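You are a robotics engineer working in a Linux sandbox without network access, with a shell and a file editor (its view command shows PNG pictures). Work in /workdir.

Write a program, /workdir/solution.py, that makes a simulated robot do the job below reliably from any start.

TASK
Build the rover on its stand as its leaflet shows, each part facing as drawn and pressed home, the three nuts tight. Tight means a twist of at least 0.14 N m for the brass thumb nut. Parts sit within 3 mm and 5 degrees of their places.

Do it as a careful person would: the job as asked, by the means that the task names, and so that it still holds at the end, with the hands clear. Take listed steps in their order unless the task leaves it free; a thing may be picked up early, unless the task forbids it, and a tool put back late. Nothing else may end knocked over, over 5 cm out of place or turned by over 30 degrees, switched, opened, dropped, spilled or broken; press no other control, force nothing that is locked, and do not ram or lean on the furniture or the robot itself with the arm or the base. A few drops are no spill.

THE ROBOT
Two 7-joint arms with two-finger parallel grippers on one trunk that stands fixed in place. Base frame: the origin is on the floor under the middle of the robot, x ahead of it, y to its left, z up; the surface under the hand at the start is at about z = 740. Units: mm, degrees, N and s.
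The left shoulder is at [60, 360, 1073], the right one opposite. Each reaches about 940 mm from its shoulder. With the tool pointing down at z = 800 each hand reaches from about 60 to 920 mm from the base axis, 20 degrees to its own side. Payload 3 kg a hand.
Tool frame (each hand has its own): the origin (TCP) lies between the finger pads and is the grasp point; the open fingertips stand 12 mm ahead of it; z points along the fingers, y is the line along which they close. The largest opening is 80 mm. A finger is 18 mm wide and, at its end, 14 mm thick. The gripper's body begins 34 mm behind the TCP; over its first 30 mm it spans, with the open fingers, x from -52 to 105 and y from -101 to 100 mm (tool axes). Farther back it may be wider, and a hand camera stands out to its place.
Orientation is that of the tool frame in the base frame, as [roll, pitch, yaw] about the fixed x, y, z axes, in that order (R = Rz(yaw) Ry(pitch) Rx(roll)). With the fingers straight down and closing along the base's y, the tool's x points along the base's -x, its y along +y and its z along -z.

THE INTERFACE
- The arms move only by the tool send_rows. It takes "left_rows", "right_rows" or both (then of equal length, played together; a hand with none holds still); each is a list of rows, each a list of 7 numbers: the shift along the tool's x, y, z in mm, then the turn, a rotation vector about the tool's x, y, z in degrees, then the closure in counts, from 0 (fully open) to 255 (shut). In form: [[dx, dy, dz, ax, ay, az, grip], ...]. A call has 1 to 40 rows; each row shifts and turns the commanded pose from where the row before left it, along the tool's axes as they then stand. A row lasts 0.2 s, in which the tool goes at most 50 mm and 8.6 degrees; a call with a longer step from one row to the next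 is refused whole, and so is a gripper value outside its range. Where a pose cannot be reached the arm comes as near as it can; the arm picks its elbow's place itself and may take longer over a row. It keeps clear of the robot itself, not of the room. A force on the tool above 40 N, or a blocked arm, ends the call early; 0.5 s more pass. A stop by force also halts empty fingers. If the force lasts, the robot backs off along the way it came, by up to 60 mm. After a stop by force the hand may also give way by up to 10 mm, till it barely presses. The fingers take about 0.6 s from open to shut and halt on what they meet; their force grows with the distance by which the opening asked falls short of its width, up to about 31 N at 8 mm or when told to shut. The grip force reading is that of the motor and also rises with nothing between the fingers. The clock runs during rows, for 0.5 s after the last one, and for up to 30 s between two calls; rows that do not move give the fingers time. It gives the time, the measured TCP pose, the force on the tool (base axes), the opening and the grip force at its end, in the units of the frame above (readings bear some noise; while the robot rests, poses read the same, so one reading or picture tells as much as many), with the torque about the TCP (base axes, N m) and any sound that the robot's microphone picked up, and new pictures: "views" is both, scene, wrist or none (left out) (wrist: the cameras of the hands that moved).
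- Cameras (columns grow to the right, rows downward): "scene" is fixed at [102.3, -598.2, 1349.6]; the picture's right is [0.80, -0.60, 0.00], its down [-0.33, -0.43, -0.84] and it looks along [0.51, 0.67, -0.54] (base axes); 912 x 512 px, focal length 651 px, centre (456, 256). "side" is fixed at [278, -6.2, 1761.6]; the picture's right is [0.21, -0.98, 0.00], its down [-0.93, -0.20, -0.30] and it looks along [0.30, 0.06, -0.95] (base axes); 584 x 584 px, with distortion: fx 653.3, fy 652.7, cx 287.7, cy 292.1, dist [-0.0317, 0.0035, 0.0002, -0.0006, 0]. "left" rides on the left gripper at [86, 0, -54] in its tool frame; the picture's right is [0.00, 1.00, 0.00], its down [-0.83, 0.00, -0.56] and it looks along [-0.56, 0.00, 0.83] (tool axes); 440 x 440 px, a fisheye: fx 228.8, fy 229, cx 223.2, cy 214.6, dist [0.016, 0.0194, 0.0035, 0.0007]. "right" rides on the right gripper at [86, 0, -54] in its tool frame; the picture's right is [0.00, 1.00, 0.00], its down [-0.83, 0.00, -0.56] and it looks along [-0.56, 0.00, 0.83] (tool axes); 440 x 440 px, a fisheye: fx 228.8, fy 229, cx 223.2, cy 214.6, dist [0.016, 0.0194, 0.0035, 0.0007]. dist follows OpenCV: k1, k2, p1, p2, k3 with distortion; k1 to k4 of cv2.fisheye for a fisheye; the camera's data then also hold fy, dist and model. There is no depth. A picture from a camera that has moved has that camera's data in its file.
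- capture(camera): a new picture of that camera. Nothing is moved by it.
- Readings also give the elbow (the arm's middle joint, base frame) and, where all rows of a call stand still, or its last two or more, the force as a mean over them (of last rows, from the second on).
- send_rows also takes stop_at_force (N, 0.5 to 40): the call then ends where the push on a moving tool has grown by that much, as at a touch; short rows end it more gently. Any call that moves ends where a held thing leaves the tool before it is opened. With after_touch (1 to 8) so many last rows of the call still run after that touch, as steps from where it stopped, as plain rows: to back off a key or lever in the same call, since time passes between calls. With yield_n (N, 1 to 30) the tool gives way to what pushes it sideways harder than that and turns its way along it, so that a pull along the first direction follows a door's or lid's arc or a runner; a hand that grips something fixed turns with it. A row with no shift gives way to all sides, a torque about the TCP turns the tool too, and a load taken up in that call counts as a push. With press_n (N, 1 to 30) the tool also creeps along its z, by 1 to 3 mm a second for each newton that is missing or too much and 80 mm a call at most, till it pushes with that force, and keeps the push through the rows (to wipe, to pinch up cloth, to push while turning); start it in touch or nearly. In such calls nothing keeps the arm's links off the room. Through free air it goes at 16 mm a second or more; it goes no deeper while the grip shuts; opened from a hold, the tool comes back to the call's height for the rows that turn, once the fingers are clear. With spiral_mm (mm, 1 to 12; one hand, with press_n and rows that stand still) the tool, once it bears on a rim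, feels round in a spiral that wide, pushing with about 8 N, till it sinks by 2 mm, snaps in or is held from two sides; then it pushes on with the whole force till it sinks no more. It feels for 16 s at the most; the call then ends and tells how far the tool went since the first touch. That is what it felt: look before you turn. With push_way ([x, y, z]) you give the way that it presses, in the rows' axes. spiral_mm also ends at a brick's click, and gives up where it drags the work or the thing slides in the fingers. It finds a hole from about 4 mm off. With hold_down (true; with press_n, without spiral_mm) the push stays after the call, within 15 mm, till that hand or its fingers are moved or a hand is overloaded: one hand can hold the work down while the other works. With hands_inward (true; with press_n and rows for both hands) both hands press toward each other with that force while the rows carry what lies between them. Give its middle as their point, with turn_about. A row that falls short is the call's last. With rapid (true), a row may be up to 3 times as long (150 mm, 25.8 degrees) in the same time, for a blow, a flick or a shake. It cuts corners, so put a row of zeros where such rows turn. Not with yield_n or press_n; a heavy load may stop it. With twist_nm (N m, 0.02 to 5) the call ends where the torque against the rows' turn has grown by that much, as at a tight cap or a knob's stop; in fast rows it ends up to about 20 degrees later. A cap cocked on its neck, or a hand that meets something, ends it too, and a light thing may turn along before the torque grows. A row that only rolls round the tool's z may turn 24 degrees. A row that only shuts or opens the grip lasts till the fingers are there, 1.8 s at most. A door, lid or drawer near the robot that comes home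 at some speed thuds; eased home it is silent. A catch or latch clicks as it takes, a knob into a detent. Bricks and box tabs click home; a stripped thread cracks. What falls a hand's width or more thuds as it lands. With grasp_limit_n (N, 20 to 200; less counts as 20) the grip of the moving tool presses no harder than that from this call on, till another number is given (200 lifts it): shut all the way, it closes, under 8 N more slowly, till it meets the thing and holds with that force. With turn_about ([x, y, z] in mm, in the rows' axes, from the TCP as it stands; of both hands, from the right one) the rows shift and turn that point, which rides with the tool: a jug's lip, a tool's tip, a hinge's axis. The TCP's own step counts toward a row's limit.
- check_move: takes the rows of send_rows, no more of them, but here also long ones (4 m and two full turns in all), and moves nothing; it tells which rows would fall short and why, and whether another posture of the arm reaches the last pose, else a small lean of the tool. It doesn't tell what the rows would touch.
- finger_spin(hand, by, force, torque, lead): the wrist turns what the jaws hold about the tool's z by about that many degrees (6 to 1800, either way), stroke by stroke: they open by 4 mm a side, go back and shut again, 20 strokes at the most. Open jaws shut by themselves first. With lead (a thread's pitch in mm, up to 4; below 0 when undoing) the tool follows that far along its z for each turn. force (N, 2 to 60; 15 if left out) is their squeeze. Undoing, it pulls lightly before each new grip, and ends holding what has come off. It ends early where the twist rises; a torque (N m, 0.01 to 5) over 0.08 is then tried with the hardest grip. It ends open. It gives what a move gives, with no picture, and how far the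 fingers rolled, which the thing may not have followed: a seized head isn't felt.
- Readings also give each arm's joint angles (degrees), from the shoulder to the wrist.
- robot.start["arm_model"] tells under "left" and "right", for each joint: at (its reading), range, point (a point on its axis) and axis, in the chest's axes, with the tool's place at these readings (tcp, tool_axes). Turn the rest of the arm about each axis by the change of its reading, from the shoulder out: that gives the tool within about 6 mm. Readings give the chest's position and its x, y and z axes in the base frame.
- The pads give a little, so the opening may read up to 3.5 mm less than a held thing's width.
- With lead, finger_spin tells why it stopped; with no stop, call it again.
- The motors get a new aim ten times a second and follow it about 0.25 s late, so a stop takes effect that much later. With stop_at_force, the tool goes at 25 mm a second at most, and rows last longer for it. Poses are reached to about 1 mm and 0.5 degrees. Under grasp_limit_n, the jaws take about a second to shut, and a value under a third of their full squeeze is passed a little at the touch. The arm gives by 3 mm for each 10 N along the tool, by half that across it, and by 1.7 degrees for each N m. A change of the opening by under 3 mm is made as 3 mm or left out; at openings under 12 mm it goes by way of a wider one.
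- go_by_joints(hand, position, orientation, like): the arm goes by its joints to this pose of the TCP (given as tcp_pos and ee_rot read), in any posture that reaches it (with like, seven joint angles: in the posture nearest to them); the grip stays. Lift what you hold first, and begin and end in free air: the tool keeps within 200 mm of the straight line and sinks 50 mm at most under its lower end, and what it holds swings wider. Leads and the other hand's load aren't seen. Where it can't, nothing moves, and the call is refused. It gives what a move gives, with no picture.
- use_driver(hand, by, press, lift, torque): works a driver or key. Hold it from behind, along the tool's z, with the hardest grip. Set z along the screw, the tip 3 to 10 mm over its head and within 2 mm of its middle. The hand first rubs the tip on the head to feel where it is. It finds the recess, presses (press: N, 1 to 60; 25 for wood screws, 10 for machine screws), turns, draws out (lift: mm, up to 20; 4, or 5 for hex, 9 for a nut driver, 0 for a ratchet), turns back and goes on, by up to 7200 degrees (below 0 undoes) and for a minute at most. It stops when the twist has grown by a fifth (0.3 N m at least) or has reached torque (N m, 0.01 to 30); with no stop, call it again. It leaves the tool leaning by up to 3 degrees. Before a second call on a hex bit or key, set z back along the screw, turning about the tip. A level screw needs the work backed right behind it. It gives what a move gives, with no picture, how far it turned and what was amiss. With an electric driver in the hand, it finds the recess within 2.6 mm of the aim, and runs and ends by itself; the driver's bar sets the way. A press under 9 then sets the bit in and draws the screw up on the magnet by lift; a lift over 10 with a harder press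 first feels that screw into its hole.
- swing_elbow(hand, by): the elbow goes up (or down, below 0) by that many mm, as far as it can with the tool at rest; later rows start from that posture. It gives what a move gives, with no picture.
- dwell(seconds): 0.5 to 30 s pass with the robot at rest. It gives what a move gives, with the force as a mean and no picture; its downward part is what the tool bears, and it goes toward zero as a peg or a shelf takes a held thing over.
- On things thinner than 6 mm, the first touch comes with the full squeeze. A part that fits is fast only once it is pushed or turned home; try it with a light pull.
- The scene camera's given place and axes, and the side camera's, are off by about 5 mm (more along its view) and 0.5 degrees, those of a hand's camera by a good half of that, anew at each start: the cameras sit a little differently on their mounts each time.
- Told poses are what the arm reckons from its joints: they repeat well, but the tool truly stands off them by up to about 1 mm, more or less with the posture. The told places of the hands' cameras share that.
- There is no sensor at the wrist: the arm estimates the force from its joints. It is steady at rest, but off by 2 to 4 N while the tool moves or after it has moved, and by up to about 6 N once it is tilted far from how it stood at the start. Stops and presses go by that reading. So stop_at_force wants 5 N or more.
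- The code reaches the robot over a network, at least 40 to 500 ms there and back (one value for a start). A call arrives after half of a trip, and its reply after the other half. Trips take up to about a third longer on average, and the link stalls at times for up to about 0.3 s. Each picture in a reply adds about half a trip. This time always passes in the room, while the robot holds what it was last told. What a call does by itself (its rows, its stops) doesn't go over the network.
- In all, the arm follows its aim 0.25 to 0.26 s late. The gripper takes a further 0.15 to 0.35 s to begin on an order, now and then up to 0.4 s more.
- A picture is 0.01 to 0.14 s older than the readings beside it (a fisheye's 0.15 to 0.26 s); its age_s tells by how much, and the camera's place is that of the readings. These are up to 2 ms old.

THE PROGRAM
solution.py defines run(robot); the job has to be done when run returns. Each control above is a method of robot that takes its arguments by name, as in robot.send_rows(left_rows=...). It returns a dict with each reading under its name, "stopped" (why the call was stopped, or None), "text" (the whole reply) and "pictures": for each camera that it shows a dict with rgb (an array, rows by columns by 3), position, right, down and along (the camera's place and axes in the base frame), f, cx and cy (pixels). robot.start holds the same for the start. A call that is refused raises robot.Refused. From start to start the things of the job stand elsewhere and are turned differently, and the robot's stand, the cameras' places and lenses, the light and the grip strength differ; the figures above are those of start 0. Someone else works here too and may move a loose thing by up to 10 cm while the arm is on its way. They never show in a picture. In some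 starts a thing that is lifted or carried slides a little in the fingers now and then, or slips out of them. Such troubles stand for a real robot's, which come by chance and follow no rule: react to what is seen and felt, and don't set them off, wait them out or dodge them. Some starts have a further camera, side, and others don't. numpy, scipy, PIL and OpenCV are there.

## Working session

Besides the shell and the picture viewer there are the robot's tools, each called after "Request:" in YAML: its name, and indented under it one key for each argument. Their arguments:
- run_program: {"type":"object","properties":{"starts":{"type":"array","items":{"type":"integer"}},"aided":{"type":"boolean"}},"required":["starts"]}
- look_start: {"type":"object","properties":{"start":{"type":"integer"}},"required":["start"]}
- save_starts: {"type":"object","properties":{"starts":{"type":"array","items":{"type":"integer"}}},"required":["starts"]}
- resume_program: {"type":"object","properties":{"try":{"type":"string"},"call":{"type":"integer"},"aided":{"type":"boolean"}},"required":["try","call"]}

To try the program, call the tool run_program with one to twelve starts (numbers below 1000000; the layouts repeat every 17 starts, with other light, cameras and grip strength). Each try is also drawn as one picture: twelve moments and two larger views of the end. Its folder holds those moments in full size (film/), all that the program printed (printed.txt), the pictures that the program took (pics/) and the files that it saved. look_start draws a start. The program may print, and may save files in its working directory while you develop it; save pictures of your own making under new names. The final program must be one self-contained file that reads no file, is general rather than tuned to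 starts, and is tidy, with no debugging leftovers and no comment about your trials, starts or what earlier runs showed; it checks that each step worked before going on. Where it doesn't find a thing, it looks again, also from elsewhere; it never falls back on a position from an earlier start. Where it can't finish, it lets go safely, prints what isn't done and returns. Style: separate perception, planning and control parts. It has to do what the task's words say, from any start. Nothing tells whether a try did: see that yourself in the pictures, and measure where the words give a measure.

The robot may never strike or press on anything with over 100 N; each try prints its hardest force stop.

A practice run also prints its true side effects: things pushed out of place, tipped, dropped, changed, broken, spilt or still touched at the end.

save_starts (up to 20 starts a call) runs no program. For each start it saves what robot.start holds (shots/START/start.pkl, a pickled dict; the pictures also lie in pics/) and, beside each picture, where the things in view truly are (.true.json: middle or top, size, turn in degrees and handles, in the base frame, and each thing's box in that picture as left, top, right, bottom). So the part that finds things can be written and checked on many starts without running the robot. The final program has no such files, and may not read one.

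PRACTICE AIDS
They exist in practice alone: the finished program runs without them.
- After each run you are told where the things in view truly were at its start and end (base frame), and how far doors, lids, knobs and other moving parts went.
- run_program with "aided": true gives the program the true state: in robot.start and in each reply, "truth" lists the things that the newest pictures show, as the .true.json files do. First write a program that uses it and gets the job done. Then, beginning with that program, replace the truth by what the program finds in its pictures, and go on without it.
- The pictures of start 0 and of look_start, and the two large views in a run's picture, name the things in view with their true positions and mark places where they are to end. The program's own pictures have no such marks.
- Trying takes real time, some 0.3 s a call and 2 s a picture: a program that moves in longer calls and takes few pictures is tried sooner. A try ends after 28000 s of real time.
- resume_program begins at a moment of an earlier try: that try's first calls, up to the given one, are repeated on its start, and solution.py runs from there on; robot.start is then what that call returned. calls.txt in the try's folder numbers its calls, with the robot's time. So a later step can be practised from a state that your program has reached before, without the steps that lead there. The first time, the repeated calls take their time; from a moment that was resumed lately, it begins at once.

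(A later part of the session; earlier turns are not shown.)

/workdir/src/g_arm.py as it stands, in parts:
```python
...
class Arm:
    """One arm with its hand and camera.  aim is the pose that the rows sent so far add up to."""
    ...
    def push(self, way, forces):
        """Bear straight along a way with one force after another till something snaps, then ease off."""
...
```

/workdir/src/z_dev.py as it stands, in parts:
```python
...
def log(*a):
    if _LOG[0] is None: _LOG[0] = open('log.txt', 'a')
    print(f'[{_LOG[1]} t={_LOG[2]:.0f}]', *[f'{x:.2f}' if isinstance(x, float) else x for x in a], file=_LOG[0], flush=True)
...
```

Request:
run_program:
  starts: [102,103,104,105,107,108,109,110,111,112,113,114]

```text
start 102: the program ran to its end; ended at 1325 s after 894 calls; force stops 0; side effects: none; picture: runs/011_start102/film.png
truly, at the start (base frame, mm): controller deck middle [740.0, 272.0, 750.0], turned -91.0 degrees; spacer sleeve middle [620.0, -192.0, 754.0], turned -126.0 degrees; spacer sleeve middle [525.0, 17.0, 754.0], turned -173.0 degrees; spacer sleeve middle [548.0, 172.0, 754.0], turned 18.0 degrees; yellow gear motor middle [613.0, 308.0, 751.0], turned 98.0 degrees; rover wheel middle [606.0, 195.0, 771.0], turned 0.0 degrees; battery middle [539.0, 302.0, 747.0], turned -74.0 degrees; blue gear motor middle [493.0, -108.0, 751.0], turned -42.0 degrees; rover wheel middle [606.0, -135.0, 771.0], turned -180.0 degrees; battery middle [475.0, 159.0, 747.0], turned -117.0 degrees; brass thumb nut middle [751.0, -111.0, 748.0], turned -59.0 degrees; brass thumb nut middle [491.0, -251.0, 748.0], turned 114.0 degrees; brass thumb nut middle [685.0, -128.0, 748.0], turned -168.0 degrees; driver module middle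 [757.0, -258.0, 750.0], turned -96.0 degrees; radio module middle [574.0, -77.0, 760.0], turned 115.0 degrees; range sensor middle [518.0, 90.0, 754.0], turned -136.0 degrees
truly, at the end (base frame, mm): controller deck middle [696.0, 31.0, 808.0], turned -89.0 degrees; spacer sleeve middle [656.0, 71.0, 784.0], turned -98.0 degrees; spacer sleeve middle [656.0, -11.0, 784.0], turned 143.0 degrees; spacer sleeve middle [738.0, 31.0, 784.0], turned -8.0 degrees; yellow gear motor middle [724.0, 69.0, 781.0], turned -89.0 degrees; rover wheel middle [743.0, 94.0, 781.0], turned -179.0 degrees; battery middle [672.0, 30.0, 779.0], turned -89.0 degrees; blue gear motor middle [725.0, -7.0, 781.0], turned -90.0 degrees; rover wheel middle [745.0, -32.0, 781.0], turned -180.0 degrees; battery middle [640.0, 30.0, 779.0], turned -89.0 degrees; brass thumb nut middle [657.0, -11.0, 809.0], turned 53.0 degrees; brass thumb nut middle [738.0, 31.0, 809.0], turned 139.0 degrees; brass thumb nut middle [656.0, 71.0, 809.0], turned -133.0 degrees; driver module middle [708.0, 64.0, 812.0], turned -89.0 degrees; radio module middle [708.0, -2.0, 821.0], turned -89.0 degrees; range sensor middle [651.0, 30.0, 816.0], turned -89.0 degrees
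setback [204] rear sleeve the part isn't between the fingers
setback [210] rear sleeve the part isn't between the fingers

start 103: the program ran to its end; ended at 1135 s after 669 calls; force stops 0; side effects: none; picture: runs/011_start103/film.png
truly, at the start (base frame, mm): controller deck middle [761.0, 223.0, 750.0], turned -100.0 degrees; spacer sleeve middle [503.0, -288.0, 754.0], turned 176.0 degrees; spacer sleeve middle [550.0, -5.0, 754.0], turned 4.0 degrees; spacer sleeve middle [673.0, -216.0, 754.0], turned 2.0 degrees; yellow gear motor middle [693.0, 110.0, 751.0], turned 1.0 degrees; rover wheel middle [606.0, 145.0, 771.0], turned 0.0 degrees; battery middle [657.0, 275.0, 747.0], turned -79.0 degrees; blue gear motor middle [644.0, -261.0, 751.0], turned 89.0 degrees; rover wheel middle [606.0, -185.0, 771.0], turned -180.0 degrees; battery middle [478.0, 233.0, 747.0], turned -76.0 degrees; brass thumb nut middle [511.0, -236.0, 748.0], turned -13.0 degrees; brass thumb nut middle [468.0, 70.0, 748.0], turned 155.0 degrees; brass thumb nut middle [665.0, -131.0, 748.0], turned 97.0 degrees; driver module middle [737.0, -193.0, 750.0], turned 143.0 degrees; radio module middle [497.0, -63.0, 760.0], turned 65.0 degrees; range sensor middle [840.0, -276.0, 754.0], turned 108.0 degrees
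truly, at the end (base frame, mm): controller deck middle [696.0, -22.0, 812.0], turned -91.0 degrees; spacer sleeve middle [656.0, -61.0, 784.0], turned -61.0 degrees; spacer sleeve middle [738.0, -22.0, 787.0], turned 2.0 degrees; spacer sleeve middle [656.0, 21.0, 790.0], turned 75.0 degrees; yellow gear motor middle [725.0, 17.0, 787.0], turned -90.0 degrees; rover wheel middle [606.0, 145.0, 771.0], turned 0.0 degrees; battery middle [640.0, -20.0, 782.0], turned -92.0 degrees; blue gear motor middle [724.0, -59.0, 782.0], turned -91.0 degrees; rover wheel middle [606.0, -185.0, 771.0], turned -180.0 degrees; battery middle [672.0, -20.0, 782.0], turned -91.0 degrees; brass thumb nut middle [738.0, -24.0, 817.0], turned 152.0 degrees; brass thumb nut middle [468.0, 70.0, 748.0], turned 155.0 degrees; brass thumb nut middle [703.0, 184.0, 748.0], turned 138.0 degrees; driver module middle [737.0, -193.0, 750.0], turned 143.0 degrees; radio module middle [497.0, -63.0, 760.0], turned 65.0 degrees; range sensor middle [840.0, -276.0, 754.0], turned 108.0 degrees
setback [271] right sleeve the arm fell short
setback [350] rear nut the arm fell short
setback [398] rear nut the part doesn't go in
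setback [450] rear nut the part doesn't go in
setback [491] rear nut the part doesn't go in
setback [532] rear nut the part doesn't go in
setback [575] rear nut the part doesn't go in
setback [617] rear nut the part doesn't go in
setback [638] rear nut the arm fell short
setback [639]  the arm fell short
setback [657] rear nut the arm fell short
setback [658]  the arm fell short
Not done: rear nut

start 104: the program ran to its end; ended at 2271 s after 1233 calls; force stops 0; side effects: none; picture: runs/011_start104/film.png
truly, at the start (base frame, mm): controller deck middle [844.0, 175.0, 750.0], turned 173.0 degrees; spacer sleeve middle [799.0, 83.0, 754.0], turned 175.0 degrees; spacer sleeve middle [641.0, -123.0, 754.0], turned -46.0 degrees; spacer sleeve middle [805.0, -231.0, 754.0], turned -3.0 degrees; yellow gear motor middle [607.0, 165.0, 751.0], turned -86.0 degrees; rover wheel middle [706.0, 145.0, 771.0], turned 0.0 degrees; battery middle [678.0, 252.0, 747.0], turned -101.0 degrees; blue gear motor middle [784.0, -126.0, 751.0], turned 72.0 degrees; rover wheel middle [706.0, -185.0, 771.0], turned -180.0 degrees; battery middle [583.0, 258.0, 747.0], turned -110.0 degrees; brass thumb nut middle [605.0, -235.0, 748.0], turned -30.0 degrees; brass thumb nut middle [615.0, 24.0, 748.0], turned 51.0 degrees; brass thumb nut middle [691.0, 79.0, 748.0], turned -8.0 degrees; driver module middle [870.0, -122.0, 750.0], turned 104.0 degrees; radio module middle [704.0, -132.0, 760.0], turned -137.0 degrees; range sensor middle [829.0, -300.0, 754.0], turned -139.0 degrees
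truly, at the end (base frame, mm): controller deck middle [795.0, -21.0, 808.0], turned -90.0 degrees; spacer sleeve middle [756.0, 21.0, 784.0], turned 157.0 degrees; spacer sleeve middle [838.0, -21.0, 784.0], turned 62.0 degrees; spacer sleeve middle [755.0, -61.0, 784.0], turned 58.0 degrees; yellow gear motor middle [824.0, 18.0, 781.0], turned -90.0 degrees; rover wheel middle [706.0, 145.0, 771.0], turned 0.0 degrees; battery middle [740.0, -20.0, 779.0], turned -90.0 degrees; blue gear motor middle [824.0, -58.0, 781.0], turned -90.0 degrees; rover wheel middle [706.0, -185.0, 771.0], turned -180.0 degrees; battery middle [772.0, -20.0, 779.0], turned -90.0 degrees; brass thumb nut middle [838.0, -20.0, 809.0], turned -176.0 degrees; brass thumb nut middle [756.0, 21.0, 809.0], turned -28.0 degrees; brass thumb nut middle [756.0, -61.0, 809.0], turned -28.0 degrees; driver module middle [606.0, 54.0, 750.0], turned 136.0 degrees; radio module middle [704.0, -132.0, 760.0], turned -137.0 degrees; range sensor middle [750.0, -21.0, 816.0], turned -90.0 degrees
setback [98] rear battery the arm fell short
setback [99] rear battery the arm fell short
setback [100] rear battery the arm fell short
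setback [1127] driver module no way to take the part
setback [1175] driver module the part has slid too far in the fingers
setback [1190] driver module the part isn't between the fingers
setback [1198] driver module the part isn't between the fingers
setback [1204] driver module the part isn't between the fingers
setback [1212] driver module the part isn't between the fingers
setback [1220] driver module the part isn't between the fingers
setback [1228] driver module the part isn't between the fingers
Not done: driver module

start 105: the program ran to its end; ended at 551 s after 370 calls; force stops 0; side effects: none; picture: runs/011_start105/film.png
truly, at the start (base frame, mm): controller deck middle [766.0, 197.0, 750.0], turned 109.0 degrees; spacer sleeve middle [539.0, -133.0, 754.0], turned -3.0 degrees; spacer sleeve middle [594.0, -91.0, 754.0], turned -38.0 degrees; spacer sleeve middle [723.0, -154.0, 754.0], turned 165.0 degrees; yellow gear motor middle [637.0, 233.0, 751.0], turned -78.0 degrees; rover wheel middle [656.0, 95.0, 771.0], turned 0.0 degrees; battery middle [664.0, 155.0, 747.0], turned -73.0 degrees; blue gear motor middle [575.0, -13.0, 751.0], turned -152.0 degrees; rover wheel middle [656.0, -235.0, 771.0], turned -180.0 degrees; battery middle [551.0, 195.0, 747.0], turned -97.0 degrees; brass thumb nut middle [556.0, 78.0, 748.0], turned 156.0 degrees; brass thumb nut middle [524.0, -193.0, 748.0], turned -92.0 degrees; brass thumb nut middle [678.0, -331.0, 748.0], turned -107.0 degrees; driver module middle [768.0, -203.0, 750.0], turned 128.0 degrees; radio module middle [799.0, -326.0, 760.0], turned 70.0 degrees; range sensor middle [769.0, 76.0, 754.0], turned -89.0 degrees
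truly, at the end (base frame, mm): controller deck middle [766.0, 197.0, 750.0], turned 109.0 degrees; spacer sleeve middle [539.0, -133.0, 754.0], turned -3.0 degrees; spacer sleeve middle [706.0, -29.0, 784.0], turned -63.0 degrees; spacer sleeve middle [788.0, -70.0, 784.0], turned 133.0 degrees; yellow gear motor middle [774.0, -32.0, 781.0], turned -90.0 degrees; rover wheel middle [656.0, 95.0, 771.0], turned 0.0 degrees; battery middle [722.0, -70.0, 780.0], turned -90.0 degrees; blue gear motor middle [774.0, -108.0, 781.0], turned -90.0 degrees; rover wheel middle [656.0, -235.0, 771.0], turned -180.0 degrees; battery middle [690.0, -70.0, 779.0], turned -90.0 degrees; brass thumb nut middle [556.0, 78.0, 748.0], turned 156.0 degrees; brass thumb nut middle [524.0, -193.0, 748.0], turned -92.0 degrees; brass thumb nut middle [678.0, -331.0, 748.0], turned -107.0 degrees; driver module middle [768.0, -203.0, 750.0], turned 128.0 degrees; radio module middle [799.0, -326.0, 760.0], turned 70.0 degrees; range sensor middle [769.0, 76.0, 754.0], turned -89.0 degrees
setback [309] right sleeve the part has moved
setback [312] right sleeve the part has moved
setback [315] right sleeve the part has moved
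setback [318] right sleeve the part has moved
setback [327] right sleeve the fingers didn't close on the part
setback [353] right sleeve the fingers didn't close on the part
setback [363] right sleeve the fingers didn't close on the part
setback [364] right sleeve the arm fell short
setback [367] right sleeve the part has moved
Not done: right sleeve

start 107: the program crashed; ended at 824 s after 460 calls; force stops 0; side effects: none; picture: runs/011_start107/film.png
truly, at the start (base frame, mm): controller deck middle [790.0, 195.0, 750.0], turned 132.0 degrees; spacer sleeve middle [793.0, -158.0, 754.0], turned 127.0 degrees; spacer sleeve middle [554.0, -69.0, 754.0], turned -155.0 degrees; spacer sleeve middle [634.0, 36.0, 754.0], turned 171.0 degrees; yellow gear motor middle [695.0, 33.0, 751.0], turned -108.0 degrees; rover wheel middle [656.0, 95.0, 771.0], turned 0.0 degrees; battery middle [607.0, 177.0, 747.0], turned -117.0 degrees; blue gear motor middle [822.0, -338.0, 751.0], turned -80.0 degrees; rover wheel middle [656.0, -235.0, 771.0], turned -180.0 degrees; battery middle [532.0, 172.0, 747.0], turned -109.0 degrees; brass thumb nut middle [590.0, -240.0, 748.0], turned 28.0 degrees; brass thumb nut middle [546.0, 62.0, 748.0], turned 73.0 degrees; brass thumb nut middle [500.0, -122.0, 748.0], turned -57.0 degrees; driver module middle [631.0, -173.0, 750.0], turned 106.0 degrees; radio module middle [654.0, -334.0, 760.0], turned -20.0 degrees; range sensor middle [848.0, 23.0, 754.0], turned 108.0 degrees
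truly, at the end (base frame, mm): controller deck middle [790.0, 195.0, 750.0], turned 132.0 degrees; spacer sleeve middle [707.0, -29.0, 784.0], turned 97.0 degrees; spacer sleeve middle [556.0, -71.0, 754.0], turned -156.0 degrees; spacer sleeve middle [789.0, -70.0, 784.0], turned 159.0 degrees; yellow gear motor middle [775.0, -32.0, 781.0], turned -90.0 degrees; rover wheel middle [656.0, 95.0, 771.0], turned 0.0 degrees; battery middle [691.0, -70.0, 779.0], turned -90.0 degrees; blue gear motor middle [774.0, -108.0, 781.0], turned -90.0 degrees; rover wheel middle [656.0, -235.0, 771.0], turned -180.0 degrees; battery middle [723.0, -70.0, 779.0], turned -90.0 degrees; brass thumb nut middle [590.0, -240.0, 748.0], turned 28.0 degrees; brass thumb nut middle [546.0, 62.0, 748.0], turned 73.0 degrees; brass thumb nut middle [500.0, -122.0, 748.0], turned -57.0 degrees; driver module middle [631.0, -173.0, 750.0], turned 106.0 degrees; radio module middle [654.0, -334.0, 760.0], turned -20.0 degrees; range sensor middle [529.0, -29.0, 747.0], turned -154.0 degrees
setback [182] yellow motor the part isn't where it was
setback [190] yellow motor the arm fell short
setback [191] yellow motor the arm fell short
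setback [192] yellow motor the arm fell short
setback [193] yellow motor the arm fell short
setback [230] blue motor the arm fell short
setback [246] blue motor the part slipped out of the fingers
setback [294] blue motor the part doesn't go in
setback [390] right sleeve the part has moved
setback [393] right sleeve the part has moved
setback [402] right sleeve the fingers didn't close on the part
setback [421] right sleeve the part has moved
setback [425] right sleeve the part has moved
setback [433] right sleeve the part isn't between the fingers
setback [443] right sleeve the part isn't between the fingers
setback [451] right sleeve the part isn't between the fingers
setback [459] right sleeve the part isn't between the fingers
Not done: right sleeve
Traceback (most recent call last):
  File "solution.py", line 1923, in run
    Builder(robot).build()
    ~~~~~~~~~~~~~~~~~~~~^^
  File "solution.py", line 1919, in build
    self.park(arm)
    ~~~~~~~~~^^^^^
  File "solution.py", line 1516, in park
    self.travel(arm, home)
    ~~~~~~~~~~~^^^^^^^^^^^
  File "solution.py", line 1532, in travel
    raise Setback("the arm fell short")
<run_path>.Setback: the arm fell short

start 108: the program ran to its end; ended at 1143 s after 711 calls; force stops 0; side effects: none; picture: runs/011_start108/film.png
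truly, at the start (base frame, mm): controller deck middle [741.0, 200.0, 750.0], turned -140.0 degrees; spacer sleeve middle [537.0, -214.0, 754.0], turned 58.0 degrees; spacer sleeve middle [800.0, 18.0, 754.0], turned -117.0 degrees; spacer sleeve middle [609.0, -167.0, 754.0], turned 175.0 degrees; yellow gear motor middle [598.0, 245.0, 751.0], turned 167.0 degrees; rover wheel middle [606.0, 95.0, 771.0], turned 0.0 degrees; battery middle [525.0, 78.0, 747.0], turned -114.0 degrees; blue gear motor middle [486.0, -283.0, 751.0], turned -24.0 degrees; rover wheel middle [606.0, -235.0, 771.0], turned -180.0 degrees; battery middle [542.0, 232.0, 747.0], turned -116.0 degrees; brass thumb nut middle [463.0, 7.0, 748.0], turned -112.0 degrees; brass thumb nut middle [725.0, -261.0, 748.0], turned 8.0 degrees; brass thumb nut middle [903.0, -361.0, 748.0], turned -57.0 degrees; driver module middle [693.0, -198.0, 750.0], turned 85.0 degrees; radio module middle [715.0, -360.0, 760.0], turned -152.0 degrees; range sensor middle [683.0, 57.0, 754.0], turned 128.0 degrees
truly, at the end (base frame, mm): controller deck middle [696.0, -70.0, 808.0], turned -91.0 degrees; spacer sleeve middle [657.0, -29.0, 784.0], turned 26.0 degrees; spacer sleeve middle [656.0, -110.0, 784.0], turned -35.0 degrees; spacer sleeve middle [738.0, -71.0, 784.0], turned -178.0 degrees; yellow gear motor middle [725.0, -32.0, 781.0], turned -91.0 degrees; rover wheel middle [606.0, 95.0, 771.0], turned 0.0 degrees; battery middle [672.0, -70.0, 779.0], turned -91.0 degrees; blue gear motor middle [724.0, -108.0, 781.0], turned -91.0 degrees; rover wheel middle [606.0, -235.0, 771.0], turned -180.0 degrees; battery middle [640.0, -70.0, 779.0], turned -91.0 degrees; brass thumb nut middle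 [657.0, -29.0, 809.0], turned -5.0 degrees; brass thumb nut middle [738.0, -71.0, 809.0], turned 13.0 degrees; brass thumb nut middle [903.0, -361.0, 748.0], turned -57.0 degrees; driver module middle [693.0, -198.0, 750.0], turned 85.0 degrees; radio module middle [715.0, -360.0, 760.0], turned -152.0 degrees; range sensor middle [683.0, 57.0, 754.0], turned 128.0 degrees
setback [53] front battery the part slipped out of the fingers
setback [289] right sleeve the part isn't where it was
setback [290] right sleeve the arm fell short
setback [291] right sleeve the arm fell short
setback [340] deck the part slipped out of the fingers
setback [625] right nut no way to take the part
setback [642] right nut no way to take the part
setback [651] right nut no way to take the part
setback [660] right nut no way to take the part
setback [669] right nut no way to take the part
setback [679] right nut no way to take the part
setback [688] right nut no way to take the part
setback [697] right nut no way to take the part
setback [706] right nut no way to take the part
Not done: right nut

start 109: the program crashed; ended at 1470 s after 936 calls; force stops 0; side effects: none; picture: runs/011_start109/film.png
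truly, at the start (base frame, mm): controller deck middle [799.0, 139.0, 750.0], turned 176.0 degrees; spacer sleeve middle [573.0, -308.0, 754.0], turned -154.0 degrees; spacer sleeve middle [661.0, 246.0, 754.0], turned 59.0 degrees; spacer sleeve middle [818.0, -250.0, 754.0], turned 103.0 degrees; yellow gear motor middle [595.0, 237.0, 751.0], turned 102.0 degrees; rover wheel middle [656.0, 95.0, 771.0], turned 0.0 degrees; battery middle [594.0, 103.0, 747.0], turned -106.0 degrees; blue gear motor middle [548.0, -222.0, 751.0], turned -89.0 degrees; rover wheel middle [656.0, -235.0, 771.0], turned -180.0 degrees; battery middle [527.0, 54.0, 747.0], turned -116.0 degrees; brass thumb nut middle [639.0, -367.0, 748.0], turned 134.0 degrees; brass thumb nut middle [855.0, -216.0, 748.0], turned -12.0 degrees; brass thumb nut middle [743.0, -240.0, 748.0], turned 11.0 degrees; driver module middle [860.0, -157.0, 750.0], turned 156.0 degrees; radio module middle [907.0, -328.0, 760.0], turned -83.0 degrees; range sensor middle [620.0, -181.0, 754.0], turned 16.0 degrees
truly, at the end (base frame, mm): controller deck middle [746.0, -69.0, 808.0], turned -89.0 degrees; spacer sleeve middle [706.0, -28.0, 784.0], turned -85.0 degrees; spacer sleeve middle [706.0, -110.0, 784.0], turned -97.0 degrees; spacer sleeve middle [788.0, -68.0, 784.0], turned 120.0 degrees; yellow gear motor middle [774.0, -31.0, 781.0], turned -89.0 degrees; rover wheel middle [793.0, -6.0, 781.0], turned -180.0 degrees; battery middle [722.0, -70.0, 779.0], turned -89.0 degrees; blue gear motor middle [775.0, -107.0, 781.0], turned -89.0 degrees; rover wheel middle [795.0, -132.0, 781.0], turned -180.0 degrees; battery middle [690.0, -70.0, 780.0], turned -89.0 degrees; brass thumb nut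 middle [706.0, -29.0, 809.0], turned -164.0 degrees; brass thumb nut middle [707.0, -111.0, 809.0], turned 70.0 degrees; brass thumb nut middle [788.0, -69.0, 809.0], turned 4.0 degrees; driver module middle [758.0, -36.0, 812.0], turned -89.0 degrees; radio module middle [759.0, -102.0, 821.0], turned -89.0 degrees; range sensor middle [701.0, -69.0, 816.0], turned -89.0 degrees
setback [117] rear battery the arm fell short
setback [129] rear battery the part has moved
setback [133] rear battery the part has moved
setback [236] blue motor the part isn't where it was
Traceback (most recent call last):
  File "solution.py", line 1923, in run
    Builder(robot).build()
    ~~~~~~~~~~~~~~~~~~~~^^
  File "solution.py", line 1919, in build
    self.park(arm)
    ~~~~~~~~~^^^^^
  File "solution.py", line 1516, in park
    self.travel(arm, home)
    ~~~~~~~~~~~^^^^^^^^^^^
  File "solution.py", line 1532, in travel
    raise Setback("the arm fell short")
<run_path>.Setback: the arm fell short

start 110: the program ran to its end; ended at 1628 s after 956 calls; force stops 0; side effects: none; picture: runs/011_start110/film.png
truly, at the start (base frame, mm): controller deck middle [720.0, 247.0, 750.0], turned 91.0 degrees; spacer sleeve middle [788.0, -67.0, 754.0], turned 44.0 degrees; spacer sleeve middle [500.0, 322.0, 754.0], turned 6.0 degrees; spacer sleeve middle [617.0, 141.0, 754.0], turned -35.0 degrees; yellow gear motor middle [760.0, 132.0, 751.0], turned -47.0 degrees; rover wheel middle [606.0, 195.0, 771.0], turned 0.0 degrees; battery middle [541.0, 301.0, 747.0], turned -113.0 degrees; blue gear motor middle [508.0, -47.0, 751.0], turned -156.0 degrees; rover wheel middle [606.0, -135.0, 771.0], turned -180.0 degrees; battery middle [501.0, 173.0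, 747.0], turned -99.0 degrees; brass thumb nut middle [584.0, -212.0, 748.0], turned -29.0 degrees; brass thumb nut middle [525.0, -210.0, 748.0], turned 6.0 degrees; brass thumb nut middle [793.0, -249.0, 748.0], turned -159.0 degrees; driver module middle [497.0, 50.0, 750.0], turned 89.0 degrees; radio module middle [713.0, -163.0, 760.0], turned -112.0 degrees; range sensor middle [872.0, -250.0, 754.0], turned 41.0 degrees
truly, at the end (base frame, mm): controller deck middle [696.0, 31.0, 808.0], turned -89.0 degrees; spacer sleeve middle [655.0, 71.0, 784.0], turned 146.0 degrees; spacer sleeve middle [656.0, -10.0, 784.0], turned -73.0 degrees; spacer sleeve middle [738.0, 31.0, 784.0], turned -55.0 degrees; yellow gear motor middle [724.0, 69.0, 781.0], turned -89.0 degrees; rover wheel middle [743.0, 94.0, 781.0], turned -180.0 degrees; battery middle [640.0, 30.0, 779.0], turned -91.0 degrees; blue gear motor middle [724.0, -7.0, 781.0], turned -89.0 degrees; rover wheel middle [745.0, -32.0, 781.0], turned -179.0 degrees; battery middle [672.0, 30.0, 779.0], turned -90.0 degrees; brass thumb nut middle [656.0, -11.0, 809.0], turned 21.0 degrees; brass thumb nut middle [738.0, 31.0, 809.0], turned 24.0 degrees; brass thumb nut middle [656.0, 71.0, 809.0], turned -105.0 degrees; driver module middle [707.0, 64.0, 812.0], turned -89.0 degrees; radio module middle [708.0, -2.0, 821.0], turned -89.0 degrees; range sensor middle [651.0, 31.0, 816.0], turned -89.0 degrees
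setback [245] left sleeve the arm fell short
setback [283] right sleeve the arm fell short
setback [289] right sleeve the part isn't where it was
setback [290] right sleeve the arm fell short

start 111: the program ran to its end; ended at 1606 s after 1002 calls; force stops 0; side effects: none; picture: runs/011_start111/film.png
truly, at the start (base frame, mm): controller deck middle [825.0, 314.0, 750.0], turned 91.0 degrees; spacer sleeve middle [653.0, -211.0, 754.0], turned 83.0 degrees; spacer sleeve middle [736.0, 334.0, 754.0], turned -98.0 degrees; spacer sleeve middle [599.0, -74.0, 754.0], turned -107.0 degrees; yellow gear motor middle [828.0, 180.0, 751.0], turned 12.0 degrees; rover wheel middle [706.0, 195.0, 771.0], turned 0.0 degrees; battery middle [634.0, 281.0, 747.0], turned -103.0 degrees; blue gear motor middle [566.0, 134.0, 751.0], turned 161.0 degrees; rover wheel middle [706.0, -135.0, 771.0], turned -180.0 degrees; battery middle [585.0, 249.0, 747.0], turned -85.0 degrees; brass thumb nut middle [739.0, 126.0, 748.0], turned -150.0 degrees; brass thumb nut middle [630.0, -149.0, 748.0], turned 150.0 degrees; brass thumb nut middle [607.0, 25.0, 748.0], turned -137.0 degrees; driver module middle [879.0, 192.0, 750.0], turned -162.0 degrees; radio module middle [644.0, -79.0, 760.0], turned -45.0 degrees; range sensor middle [712.0, -63.0, 754.0], turned -113.0 degrees
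truly, at the end (base frame, mm): controller deck middle [796.0, 30.0, 808.0], turned -91.0 degrees; spacer sleeve middle [756.0, -11.0, 784.0], turned 146.0 degrees; spacer sleeve middle [838.0, 29.0, 784.0], turned 107.0 degrees; spacer sleeve middle [756.0, 71.0, 784.0], turned -46.0 degrees; yellow gear motor middle [825.0, 67.0, 781.0], turned -91.0 degrees; rover wheel middle [706.0, 195.0, 771.0], turned 0.0 degrees; battery middle [740.0, 30.0, 779.0], turned -92.0 degrees; blue gear motor middle [824.0, -9.0, 781.0], turned -90.0 degrees; rover wheel middle [706.0, -135.0, 771.0], turned -180.0 degrees; battery middle [772.0, 30.0, 779.0], turned -90.0 degrees; brass thumb nut middle [813.0, 41.0, 809.0], turned 83.0 degrees; brass thumb nut middle [901.0, 32.0, 748.0], turned 102.0 degrees; brass thumb nut middle [838.0, 29.0, 809.0], turned -23.0 degrees; driver module middle [879.0, 192.0, 750.0], turned -162.0 degrees; radio module middle [644.0, -79.0, 760.0], turned -45.0 degrees; range sensor middle [712.0, -63.0, 754.0], turned -113.0 degrees
setback [217] rear sleeve the arm fell short
setback [218] rear sleeve the arm fell short
setback [302] deck the arm fell short
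setback [303] deck the arm fell short
setback [304] deck the arm fell short
setback [384] rear nut something is in the way of the hand
setback [428] rear nut the fingers didn't close on the nut
setback [444] rear nut the part has slid too far in the fingers
setback [791] left nut the arm fell short
setback [815] left nut the arm fell short
setback [843] left nut the arm fell short
setback [868] left nut the arm fell short
setback [892] left nut the arm fell short
setback [915] left nut the arm fell short
setback [944] left nut the arm fell short
setback [973] left nut the arm fell short
setback [998] left nut the arm fell short
Not done: left nut

start 112: the program crashed; ended at 1909 s after 1125 calls; force stops 0; side effects: none; picture: runs/011_start112/film.png
truly, at the start (base frame, mm): controller deck middle [775.0, 157.0, 750.0], turned -67.0 degrees; spacer sleeve middle [595.0, -119.0, 754.0], turned -53.0 degrees; spacer sleeve middle [518.0, -203.0, 754.0], turned 86.0 degrees; spacer sleeve middle [644.0, -270.0, 754.0], turned 118.0 degrees; yellow gear motor middle [552.0, 149.0, 751.0], turned 178.0 degrees; rover wheel middle [656.0, 145.0, 771.0], turned 0.0 degrees; battery middle [630.0, 202.0, 747.0], turned -87.0 degrees; blue gear motor middle [729.0, -130.0, 751.0], turned -99.0 degrees; rover wheel middle [656.0, -185.0, 771.0], turned -180.0 degrees; battery middle [592.0, 275.0, 747.0], turned -104.0 degrees; brass thumb nut middle [517.0, 25.0, 748.0], turned -144.0 degrees; brass thumb nut middle [500.0, -50.0, 748.0], turned 61.0 degrees; brass thumb nut middle [549.0, -59.0, 748.0], turned 89.0 degrees; driver module middle [647.0, 88.0, 750.0], turned 85.0 degrees; radio module middle [736.0, -248.0, 760.0], turned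 146.0 degrees; range sensor middle [824.0, -247.0, 754.0], turned -16.0 degrees
truly, at the end (base frame, mm): controller deck middle [746.0, -20.0, 808.0], turned -90.0 degrees; spacer sleeve middle [706.0, 21.0, 784.0], turned -80.0 degrees; spacer sleeve middle [706.0, -61.0, 784.0], turned 7.0 degrees; spacer sleeve middle [788.0, -19.0, 784.0], turned 87.0 degrees; yellow gear motor middle [774.0, 19.0, 781.0], turned -89.0 degrees; rover wheel middle [793.0, 44.0, 781.0], turned 4.0 degrees; battery middle [690.0, -20.0, 779.0], turned -89.0 degrees; blue gear motor middle [775.0, -57.0, 781.0], turned -89.0 degrees; rover wheel middle [795.0, -82.0, 781.0], turned -180.0 degrees; battery middle [722.0, -20.0, 779.0], turned -89.0 degrees; brass thumb nut middle [706.0, 21.0, 809.0], turned -48.0 degrees; brass thumb nut middle [707.0, -61.0, 809.0], turned 141.0 degrees; brass thumb nut middle [788.0, -19.0, 809.0], turned -29.0 degrees; driver module middle [758.0, 13.0, 812.0], turned -89.0 degrees; radio module middle [758.0, -52.0, 821.0], turned -89.0 degrees; range sensor middle [701.0, -20.0, 816.0], turned -90.0 degrees
setback [512] left nut the arm fell short
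setback [513] left nut the arm fell short
setback [514] left nut the arm fell short
setback [659] right nut the part isn't where it was
setback [896] sensor the part doesn't go in
setback [1011] radio module the arm fell short
setback [1012] radio module the arm fell short
setback [1013] radio module the arm fell short
setback [1014] radio module the arm fell short
setback [1015] radio module the arm fell short
Traceback (most recent call last):
  File "solution.py", line 1923, in run
    Builder(robot).build()
    ~~~~~~~~~~~~~~~~~~~~^^
  File "solution.py", line 1919, in build
    self.park(arm)
    ~~~~~~~~~^^^^^
  File "solution.py", line 1516, in park
    self.travel(arm, home)
    ~~~~~~~~~~~^^^^^^^^^^^
  File "solution.py", line 1532, in travel
    raise Setback("the arm fell short")
<run_path>.Setback: the arm fell short

start 113: the program ran to its end; ended at 554 s after 363 calls; force stops 1, the hardest at 40 N; side effects: none; picture: runs/011_start113/film.png
truly, at the start (base frame, mm): controller deck middle [749.0, 145.0, 750.0], turned 0.0 degrees; spacer sleeve middle [517.0, 177.0, 754.0], turned 7.0 degrees; spacer sleeve middle [461.0, 96.0, 754.0], turned -178.0 degrees; spacer sleeve middle [511.0, -294.0, 754.0], turned 7.0 degrees; yellow gear motor middle [643.0, 197.0, 751.0], turned -135.0 degrees; rover wheel middle [606.0, 95.0, 771.0], turned 0.0 degrees; battery middle [520.0, 57.0, 747.0], turned -122.0 degrees; blue gear motor middle [552.0, -374.0, 751.0], turned -13.0 degrees; rover wheel middle [606.0, -235.0, 771.0], turned -180.0 degrees; battery middle [467.0, 203.0, 747.0], turned -73.0 degrees; brass thumb nut middle [542.0, -123.0, 748.0], turned -100.0 degrees; brass thumb nut middle [628.0, -172.0, 748.0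], turned -58.0 degrees; brass thumb nut middle [688.0, -221.0, 748.0], turned -72.0 degrees; driver module middle [519.0, -10.0, 750.0], turned 43.0 degrees; radio module middle [529.0, -221.0, 760.0], turned -148.0 degrees; range sensor middle [631.0, -326.0, 754.0], turned -116.0 degrees
truly, at the end (base frame, mm): controller deck middle [749.0, 145.0, 750.0], turned 0.0 degrees; spacer sleeve middle [738.0, -70.0, 784.0], turned -105.0 degrees; spacer sleeve middle [461.0, 96.0, 754.0], turned -178.0 degrees; spacer sleeve middle [657.0, -30.0, 784.0], turned 75.0 degrees; yellow gear motor middle [724.0, -33.0, 781.0], turned -89.0 degrees; rover wheel middle [606.0, 95.0, 771.0], turned 0.0 degrees; battery middle [640.0, -70.0, 779.0], turned -90.0 degrees; blue gear motor middle [724.0, -109.0, 781.0], turned -90.0 degrees; rover wheel middle [606.0, -235.0, 771.0], turned -180.0 degrees; battery middle [672.0, -70.0, 779.0], turned -90.0 degrees; brass thumb nut middle [542.0, -123.0, 748.0], turned -100.0 degrees; brass thumb nut middle [628.0, -172.0, 748.0], turned -58.0 degrees; brass thumb nut middle [688.0, -221.0, 748.0], turned -72.0 degrees; driver module middle [519.0, -10.0, 750.0], turned 43.0 degrees; radio module middle [529.0, -221.0, 760.0], turned -148.0 degrees; range sensor middle [631.0, -326.0, 754.0], turned -116.0 degrees
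setback [264] right sleeve the arm fell short
setback [270] right sleeve the part isn't where it was
setback [271] right sleeve the arm fell short
setback [328] right sleeve the part has moved
setback [336] right sleeve something is in the way of the hand
setback [344] right sleeve something is in the way of the hand
setback [352] right sleeve something is in the way of the hand
setback [355] right sleeve the part isn't where it was
setback [359] right sleeve the part isn't where it was
Not done: right sleeve

start 114: the program ran to its end; ended at 754 s after 462 calls; force stops 0; side effects: none; picture: runs/011_start114/film.png
truly, at the start (base frame, mm): controller deck middle [829.0, 130.0, 750.0], turned -81.0 degrees; spacer sleeve middle [562.0, -247.0, 754.0], turned 166.0 degrees; spacer sleeve middle [749.0, -164.0, 754.0], turned -21.0 degrees; spacer sleeve middle [583.0, -11.0, 754.0], turned -109.0 degrees; yellow gear motor middle [629.0, -98.0, 751.0], turned -176.0 degrees; rover wheel middle [706.0, 95.0, 771.0], turned 0.0 degrees; battery middle [572.0, 102.0, 747.0], turned -57.0 degrees; blue gear motor middle [793.0, -348.0, 751.0], turned -164.0 degrees; rover wheel middle [706.0, -235.0, 771.0], turned -180.0 degrees; battery middle [682.0, 235.0, 747.0], turned -106.0 degrees; brass thumb nut middle [612.0, -275.0, 748.0], turned 110.0 degrees; brass thumb nut middle [628.0, 103.0, 748.0], turned 83.0 degrees; brass thumb nut middle [890.0, -276.0, 748.0], turned 136.0 degrees; driver module middle [766.0, -276.0, 750.0], turned -128.0 degrees; radio module middle [798.0, -192.0, 760.0], turned -111.0 degrees; range sensor middle [851.0, -180.0, 754.0], turned -81.0 degrees
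truly, at the end (base frame, mm): controller deck middle [829.0, 130.0, 750.0], turned -81.0 degrees; spacer sleeve middle [757.0, -110.0, 784.0], turned 89.0 degrees; spacer sleeve middle [757.0, -29.0, 784.0], turned -25.0 degrees; spacer sleeve middle [838.0, -70.0, 784.0], turned 67.0 degrees; yellow gear motor middle [825.0, -32.0, 781.0], turned -90.0 degrees; rover wheel middle [706.0, 95.0, 771.0], turned 0.0 degrees; battery middle [741.0, -70.0, 779.0], turned -90.0 degrees; blue gear motor middle [825.0, -108.0, 781.0], turned -91.0 degrees; rover wheel middle [706.0, -235.0, 771.0], turned -180.0 degrees; battery middle [773.0, -70.0, 780.0], turned -90.0 degrees; brass thumb nut middle [612.0, -275.0, 748.0], turned 110.0 degrees; brass thumb nut middle [628.0, 103.0, 748.0], turned 83.0 degrees; brass thumb nut middle [890.0, -276.0, 748.0], turned 136.0 degrees; driver module middle [766.0, -276.0, 750.0], turned -128.0 degrees; radio module middle [798.0, -192.0, 760.0], turned -111.0 degrees; range sensor middle [642.0, 29.0, 754.0], turned 0.0 degrees
setback [120] rear battery the arm fell short
setback [367] deck the part isn't where it was
setback [379] deck the part isn't where it was
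setback [390] deck the part isn't where it was
setback [401] deck the part isn't where it was
setback [413] deck the part isn't where it was
setback [425] deck the part isn't where it was
setback [437] deck the part isn't where it was
setback [449] deck the part isn't where it was
setback [459] deck the part isn't where it was
Not done: deck
```

```bash
cd /workdir
cat > dev/lg.sh <<'EOF'
#!/bin/bash
# RUN from to [.]  (with "." the calls too)
f=/workdir/runs/$1/log.txt
if [ "$4" = "." ]; then awk -F'[[ ]' -v a=$2 -v b=$3 '$2>=a && $2<=b' $f | grep -v '   pic ' | sed -e 's/ T \[[^]]*\]//' -e 's/stopped in row/STOP/' -e 's/ (\(left\|right\) hand)//' -e "s/'stop_at_force'/sf/" -e 's/  */ /g' -e 's/the force on the tool changed by as much as was asked.*/touch/' | cut -c1-${5:-190}
else awk -F'[[ ]' -v a=$2 -v b=$3 '$2>=a && $2<=b' $f | grep -v '   pic \|\]    \. ' | sed 's/  */ /g' | cut -c1-170; fi
EOF
chmod +x dev/lg.sh
for s in 103 104 107 108 109 110 111 112 113 114; do grep -B3 'SETBACK the arm fell short' runs/011_start$s/log.txt | grep '\]    \. ' | grep -v 'err=[0-2]\.[0-9]/0' | sed -e 's/ T \[[^]]*\]//' -e 's/F \[[^]]*\]//' -e 's/  */ /g' | awk -v s=$s '!seen[$6 $7]++ && n++<3 {print s, $0}' | cut -c1-230; done
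```

```text
103 [271 t=396] . l n=29 [ 500.5 -278.7 1137.3] yaw=-29 err=11.2/2.8 w=29.5 q [ 49 56 26 25 -25 96 -149] 
103 [350 t=494] . l n=7 [ 737.1 -18.3 1079.4] yaw=90 err=10.8/0.2 w=25.7 q [ 28 58 6 28 -5 95 -60] 
103 [638 t=1096] . l n=5 [740. -14.6 845.3] yaw=151 err=7.1/0.9 w=20.6 q [26 59 5 60 -6 62 2] 
104 [98 t=201] . l n=9 [ 739.5 -20.6 1073.6] yaw=90 err=16.4/0.0 w=18.5 q [ 29 59 0 27 0 94 -61] 
104 [99 t=203] . l n=1 [ 737.9 -19.7 1078. ] yaw=90 err=15.7/0.1 w=18.5 q [ 29 58 0 27 0 94 -61] 
104 [100 t=205] . l n=1 [ 736.8 -19.1 1082.4] yaw=90 err=15.7/0.0 w=18.5 q [ 29 58 0 27 0 95 -61] 
107 [190 t=358] . r n=7 [ 729. 6.3 1064.7] yaw=142 err=25.3/0.2 w=35.5 q [28 58 -6 29 14 98 64] 
107 [191 t=359] . r n=1 [ 727.3 5.4 1073.8] yaw=142 err=11.1/0.1 w=35.5 q [27 58 -4 27 13 99 64] 
107 [192 t=361] . r n=1 [ 726.5 3.9 1078.4] yaw=142 err=15.5/0.2 w=35.5 q [ 27 58 -4 26 12 100 65] 
108 [290 t=458] . l n=11 [ 420.2 -317.9 1101.5] yaw=102 err=38.5/0.2 w=30.3 q [ 56 57 22 26 -18 98 -13] 
108 [291 t=459] . l n=1 [ 419.6 -316.7 1104.9] yaw=102 err=16.7/0.1 w=30.3 q [ 56 57 22 26 -18 98 -13] 
109 [117 t=209] . l n=10 [ 543. -150.8 1083.9] yaw=150 err=6.2/0.1 w=43.8 q [ 45 56 0 27 5 114 16] 
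110 [245 t=422] . l n=8 [ 736.4 29.2 1080. ] yaw=119 err=10.1/0.3 w=19.2 q [ 20 58 22 28 -22 101 -30] 
110 [283 t=494] . r n=20 [ 417.8 302.4 1137.8] yaw=-107 err=46.9/5.2 w=30.0 q [ 40 35 31 66 -16 72 -4] 
110 [290 t=504] . r n=11 [ 422. 349.2 1061.3] yaw=-102 err=78.7/0.2 w=30.0 q [ 46 46 28 59 -18 68 -8] 
111 [217 t=362] . r n=8 [ 823.2 -9.2 1072. ] yaw=0 err=18.0/0.1 w=23.6 q [ 21 60 17 30 -24 75 -149] 
111 [218 t=364] . r n=1 [ 821.6 -10. 1081.4] yaw=0 err=10.7/0.0 w=23.6 q [ 22 61 15 27 -22 77 -150] 
111 [302 t=497] . r n=8 [ 755.2 -12.5 1070.7] yaw=-89 err=19.3/0.1 w=19.4 q [ 21 61 22 24 -20 96 -61] 
112 [512 t=884] . r n=7 [ 785.3 -20.6 1060.2] yaw=140 err=29.9/0.3 w=27.6 q [ 38 65 -41 25 26 90 61] 
112 [513 t=886] . r n=1 [ 783.4 -21.7 1069.7] yaw=140 err=10.8/0.2 w=27.6 q [ 38 63 -40 27 24 90 61] 
112 [514 t=888] . r n=1 [ 782.1 -24.7 1079.3] yaw=140 err=10.9/0.2 w=27.6 q [ 36 64 -36 22 21 92 62] 
113 [264 t=421] . l n=19 [ 424. -299.7 1137.2] yaw=103 err=18.4/2.1 w=30.4 q [ 54 55 28 25 -23 102 -11] 
113 [271 t=431] . l n=11 [ 422.4 -316.9 1100.7] yaw=101 err=39.4/0.0 w=30.4 q [ 57 57 18 26 -16 98 -14] 
114 [120 t=206] . r n=17 [ 657.9 163.7 1088.6] yaw=135 err=6.6/0.4 w=30.4 q [ 33 61 31 25 -27 91 91] 
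```

```bash
cd /workdir && dev/lg.sh 011_start103 40 350 | grep 'seat\|felt\|spiral\|pressed\|SETB\|take' | cut -c1-150
```

```text
[49 t=85] take battery [657.2 274.8 740. ] left cost 3.3 tilt 0 skew 0 width 14.0 pick 1.1 open 30 place 1.2 [527. 28. 0. -71.] [630. 51. 4. -60.]
[71 t=113] felt front battery 10.62
[72 t=119] spiral front battery 1.62 lateral [-1.6 -1.4 1.6] False
[77 t=125] pressed front battery -2.09 True
[81 t=129] seat front battery 0.98 [-1.6 -0.5 0.2 -3.2 3.9 -2.2] rover [ 0.1 0.1 0. -0. -0.1 0.4]
[84 t=137] take battery [477.4 233. 740. ] right cost 3.2 tilt 0 skew 0 width 14.0 pick 2.0 open 30 place 1.2 [647. 45. 0. -49.] [618. 43. 0. -61.]
[108 t=170] felt rear battery 3.92
[111 t=174] pressed rear battery 0.01 True
[115 t=177] seat rear battery 0.97 [ 0.4 0.2 -0.2 0.1 -5.1 0.1] rover [-0.7 -0.8 -0.1 0.1 -0.1 -0.2]
[115 t=177] take bumper [505.3 132.9 740. ] right cost 0.6 tilt 12 skew 0 width 55.6 pick 0.2 open 72 place 0.1 [ 565. 26. 22. -110.] [604. 53. 8. 25.
[136 t=205] felt bumper 1.11
[140 t=209] pressed bumper 0.00 True
[144 t=214] seat bumper 0.96 [-0. -0.2 0.2 -0.9 -1.1 -0.5] rover [ 0.4 -0.2 0.1 0. 0. 0.1]
[150 t=224] take yellow motor [693.2 109.3 740. ] left cost 1.2 tilt 12 skew 0 width 19.0 pick 0.1 open 35 place 0.3 [620. 47. 15. -55.] [ 632. 33. 10
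[172 t=252] felt yellow motor 6.31
[173 t=258] spiral yellow motor 1.62 lateral [0.7 1.6 1.6] False
[177 t=263] pressed yellow motor 0.31 True
[181 t=267] seat yellow motor 0.94 [ 2.2 1.2 -0.7 0.5 -4.5 0.4] rover [ 0.7 0.4 -0.1 -0. -0. -0.4]
[186 t=279] take blue motor [ 643.3 -262.8 740. ] right cost 2.3 tilt 6 skew 0 width 19.0 pick 1.0 open 35 place 0.6 [533. 36. 2. 8.] [ 627. 38. 4. -1
[209 t=309] felt blue motor 1.20
[212 t=313] pressed blue motor -0.09 True
[216 t=317] seat blue motor 0.95 [ 1.7 -0.3 -0.4 -0. -4.2 0.2] rover [ 0.3 -0. -0. -0. 0. 0.1]
[216 t=317] take sleeve [549.2 -5.3 740. ] right cost 0.1 tilt 0 skew 0 width 14.2 pick 0.0 open 30 place 0.1 [526. 29. 0. -12.] [673. 53. 0. -18.]
[235 t=342] felt rear sleeve -0.29
[239 t=346] seat rear sleeve 0.76 [ 0.9 -0.7 -0.7 2.5 -3.7 -0.5] rover [-0.2 -0.4 0. 0.1 0.2 -0. ]
[239 t=346] take sleeve [ 672.5 -217.1 740. ] right cost 0.2 tilt 0 skew 0 width 14.2 pick 0.0 open 30 place 0.2 [550. 32. 0. -2.] [623. 44. 0. -58.]
[260 t=373] felt left sleeve 0.01
[264 t=376] seat left sleeve 0.76 [-0.2 -0.5 -0.3 -1.1 -0.8 -0.7] rover [-0. -0. 0. 0. 0.1 -0. ]
[269 t=387] take sleeve [ 502.5 -289.8 740. ] left cost 0.5 tilt 6 skew 0 width 14.2 pick 0.2 open 30 place 0.2 [ 687. 48. 3. -153.] [660. 55. 6. -50.
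[271 t=396] SETBACK the arm fell short
[271 t=396] take sleeve [ 502.5 -289.8 740. ] left cost 0.5 tilt 6 skew 0 width 14.2 pick 0.2 open 30 place 0.2 [ 687. 48. 3. -153.] [660. 55. 6. -50.
[292 t=423] felt right sleeve 0.01
[296 t=427] seat right sleeve 0.86 [ 0.2 -0.2 -0. 0.2 -0.4 1.1] rover [-0.3 -0.1 0. -0.1 0.1 -0. ]
[296 t=427] take deck [761. 222.6 740. ] left cost 0.7 tilt 0 skew 0 width 20.0 pick 0.1 open 36 place 0.1 [631. 43. 0. -89.] [653. 51. 0. -59.]
[319 t=455] felt deck 0.10
[323 t=458] seat deck 0.83 [ 1.1 -0. 0.6 -0.1 -0.1 -0.1] rover [ 0.2 0.3 -0. -0. 0.1 -0.1]
[323 t=458] take nut [ 510.1 -237.3 740. ] left cost 0.5 tilt 0 skew 0 width 21.6 pick 0.2 open 38 place 0.3 [ 669. 49. 0. -120.] [692. 60. 0. -1.]
[344 t=485] felt rear nut 6.41
[349 t=491] seat rear nut 0.96 [ 1.1 -0.6 5.5 -0.2 -0.4 -0.3] rover [-2. -0.2 0.3 -0.1 -0.1 0.3]
[350 t=494] SETBACK the arm fell short
```

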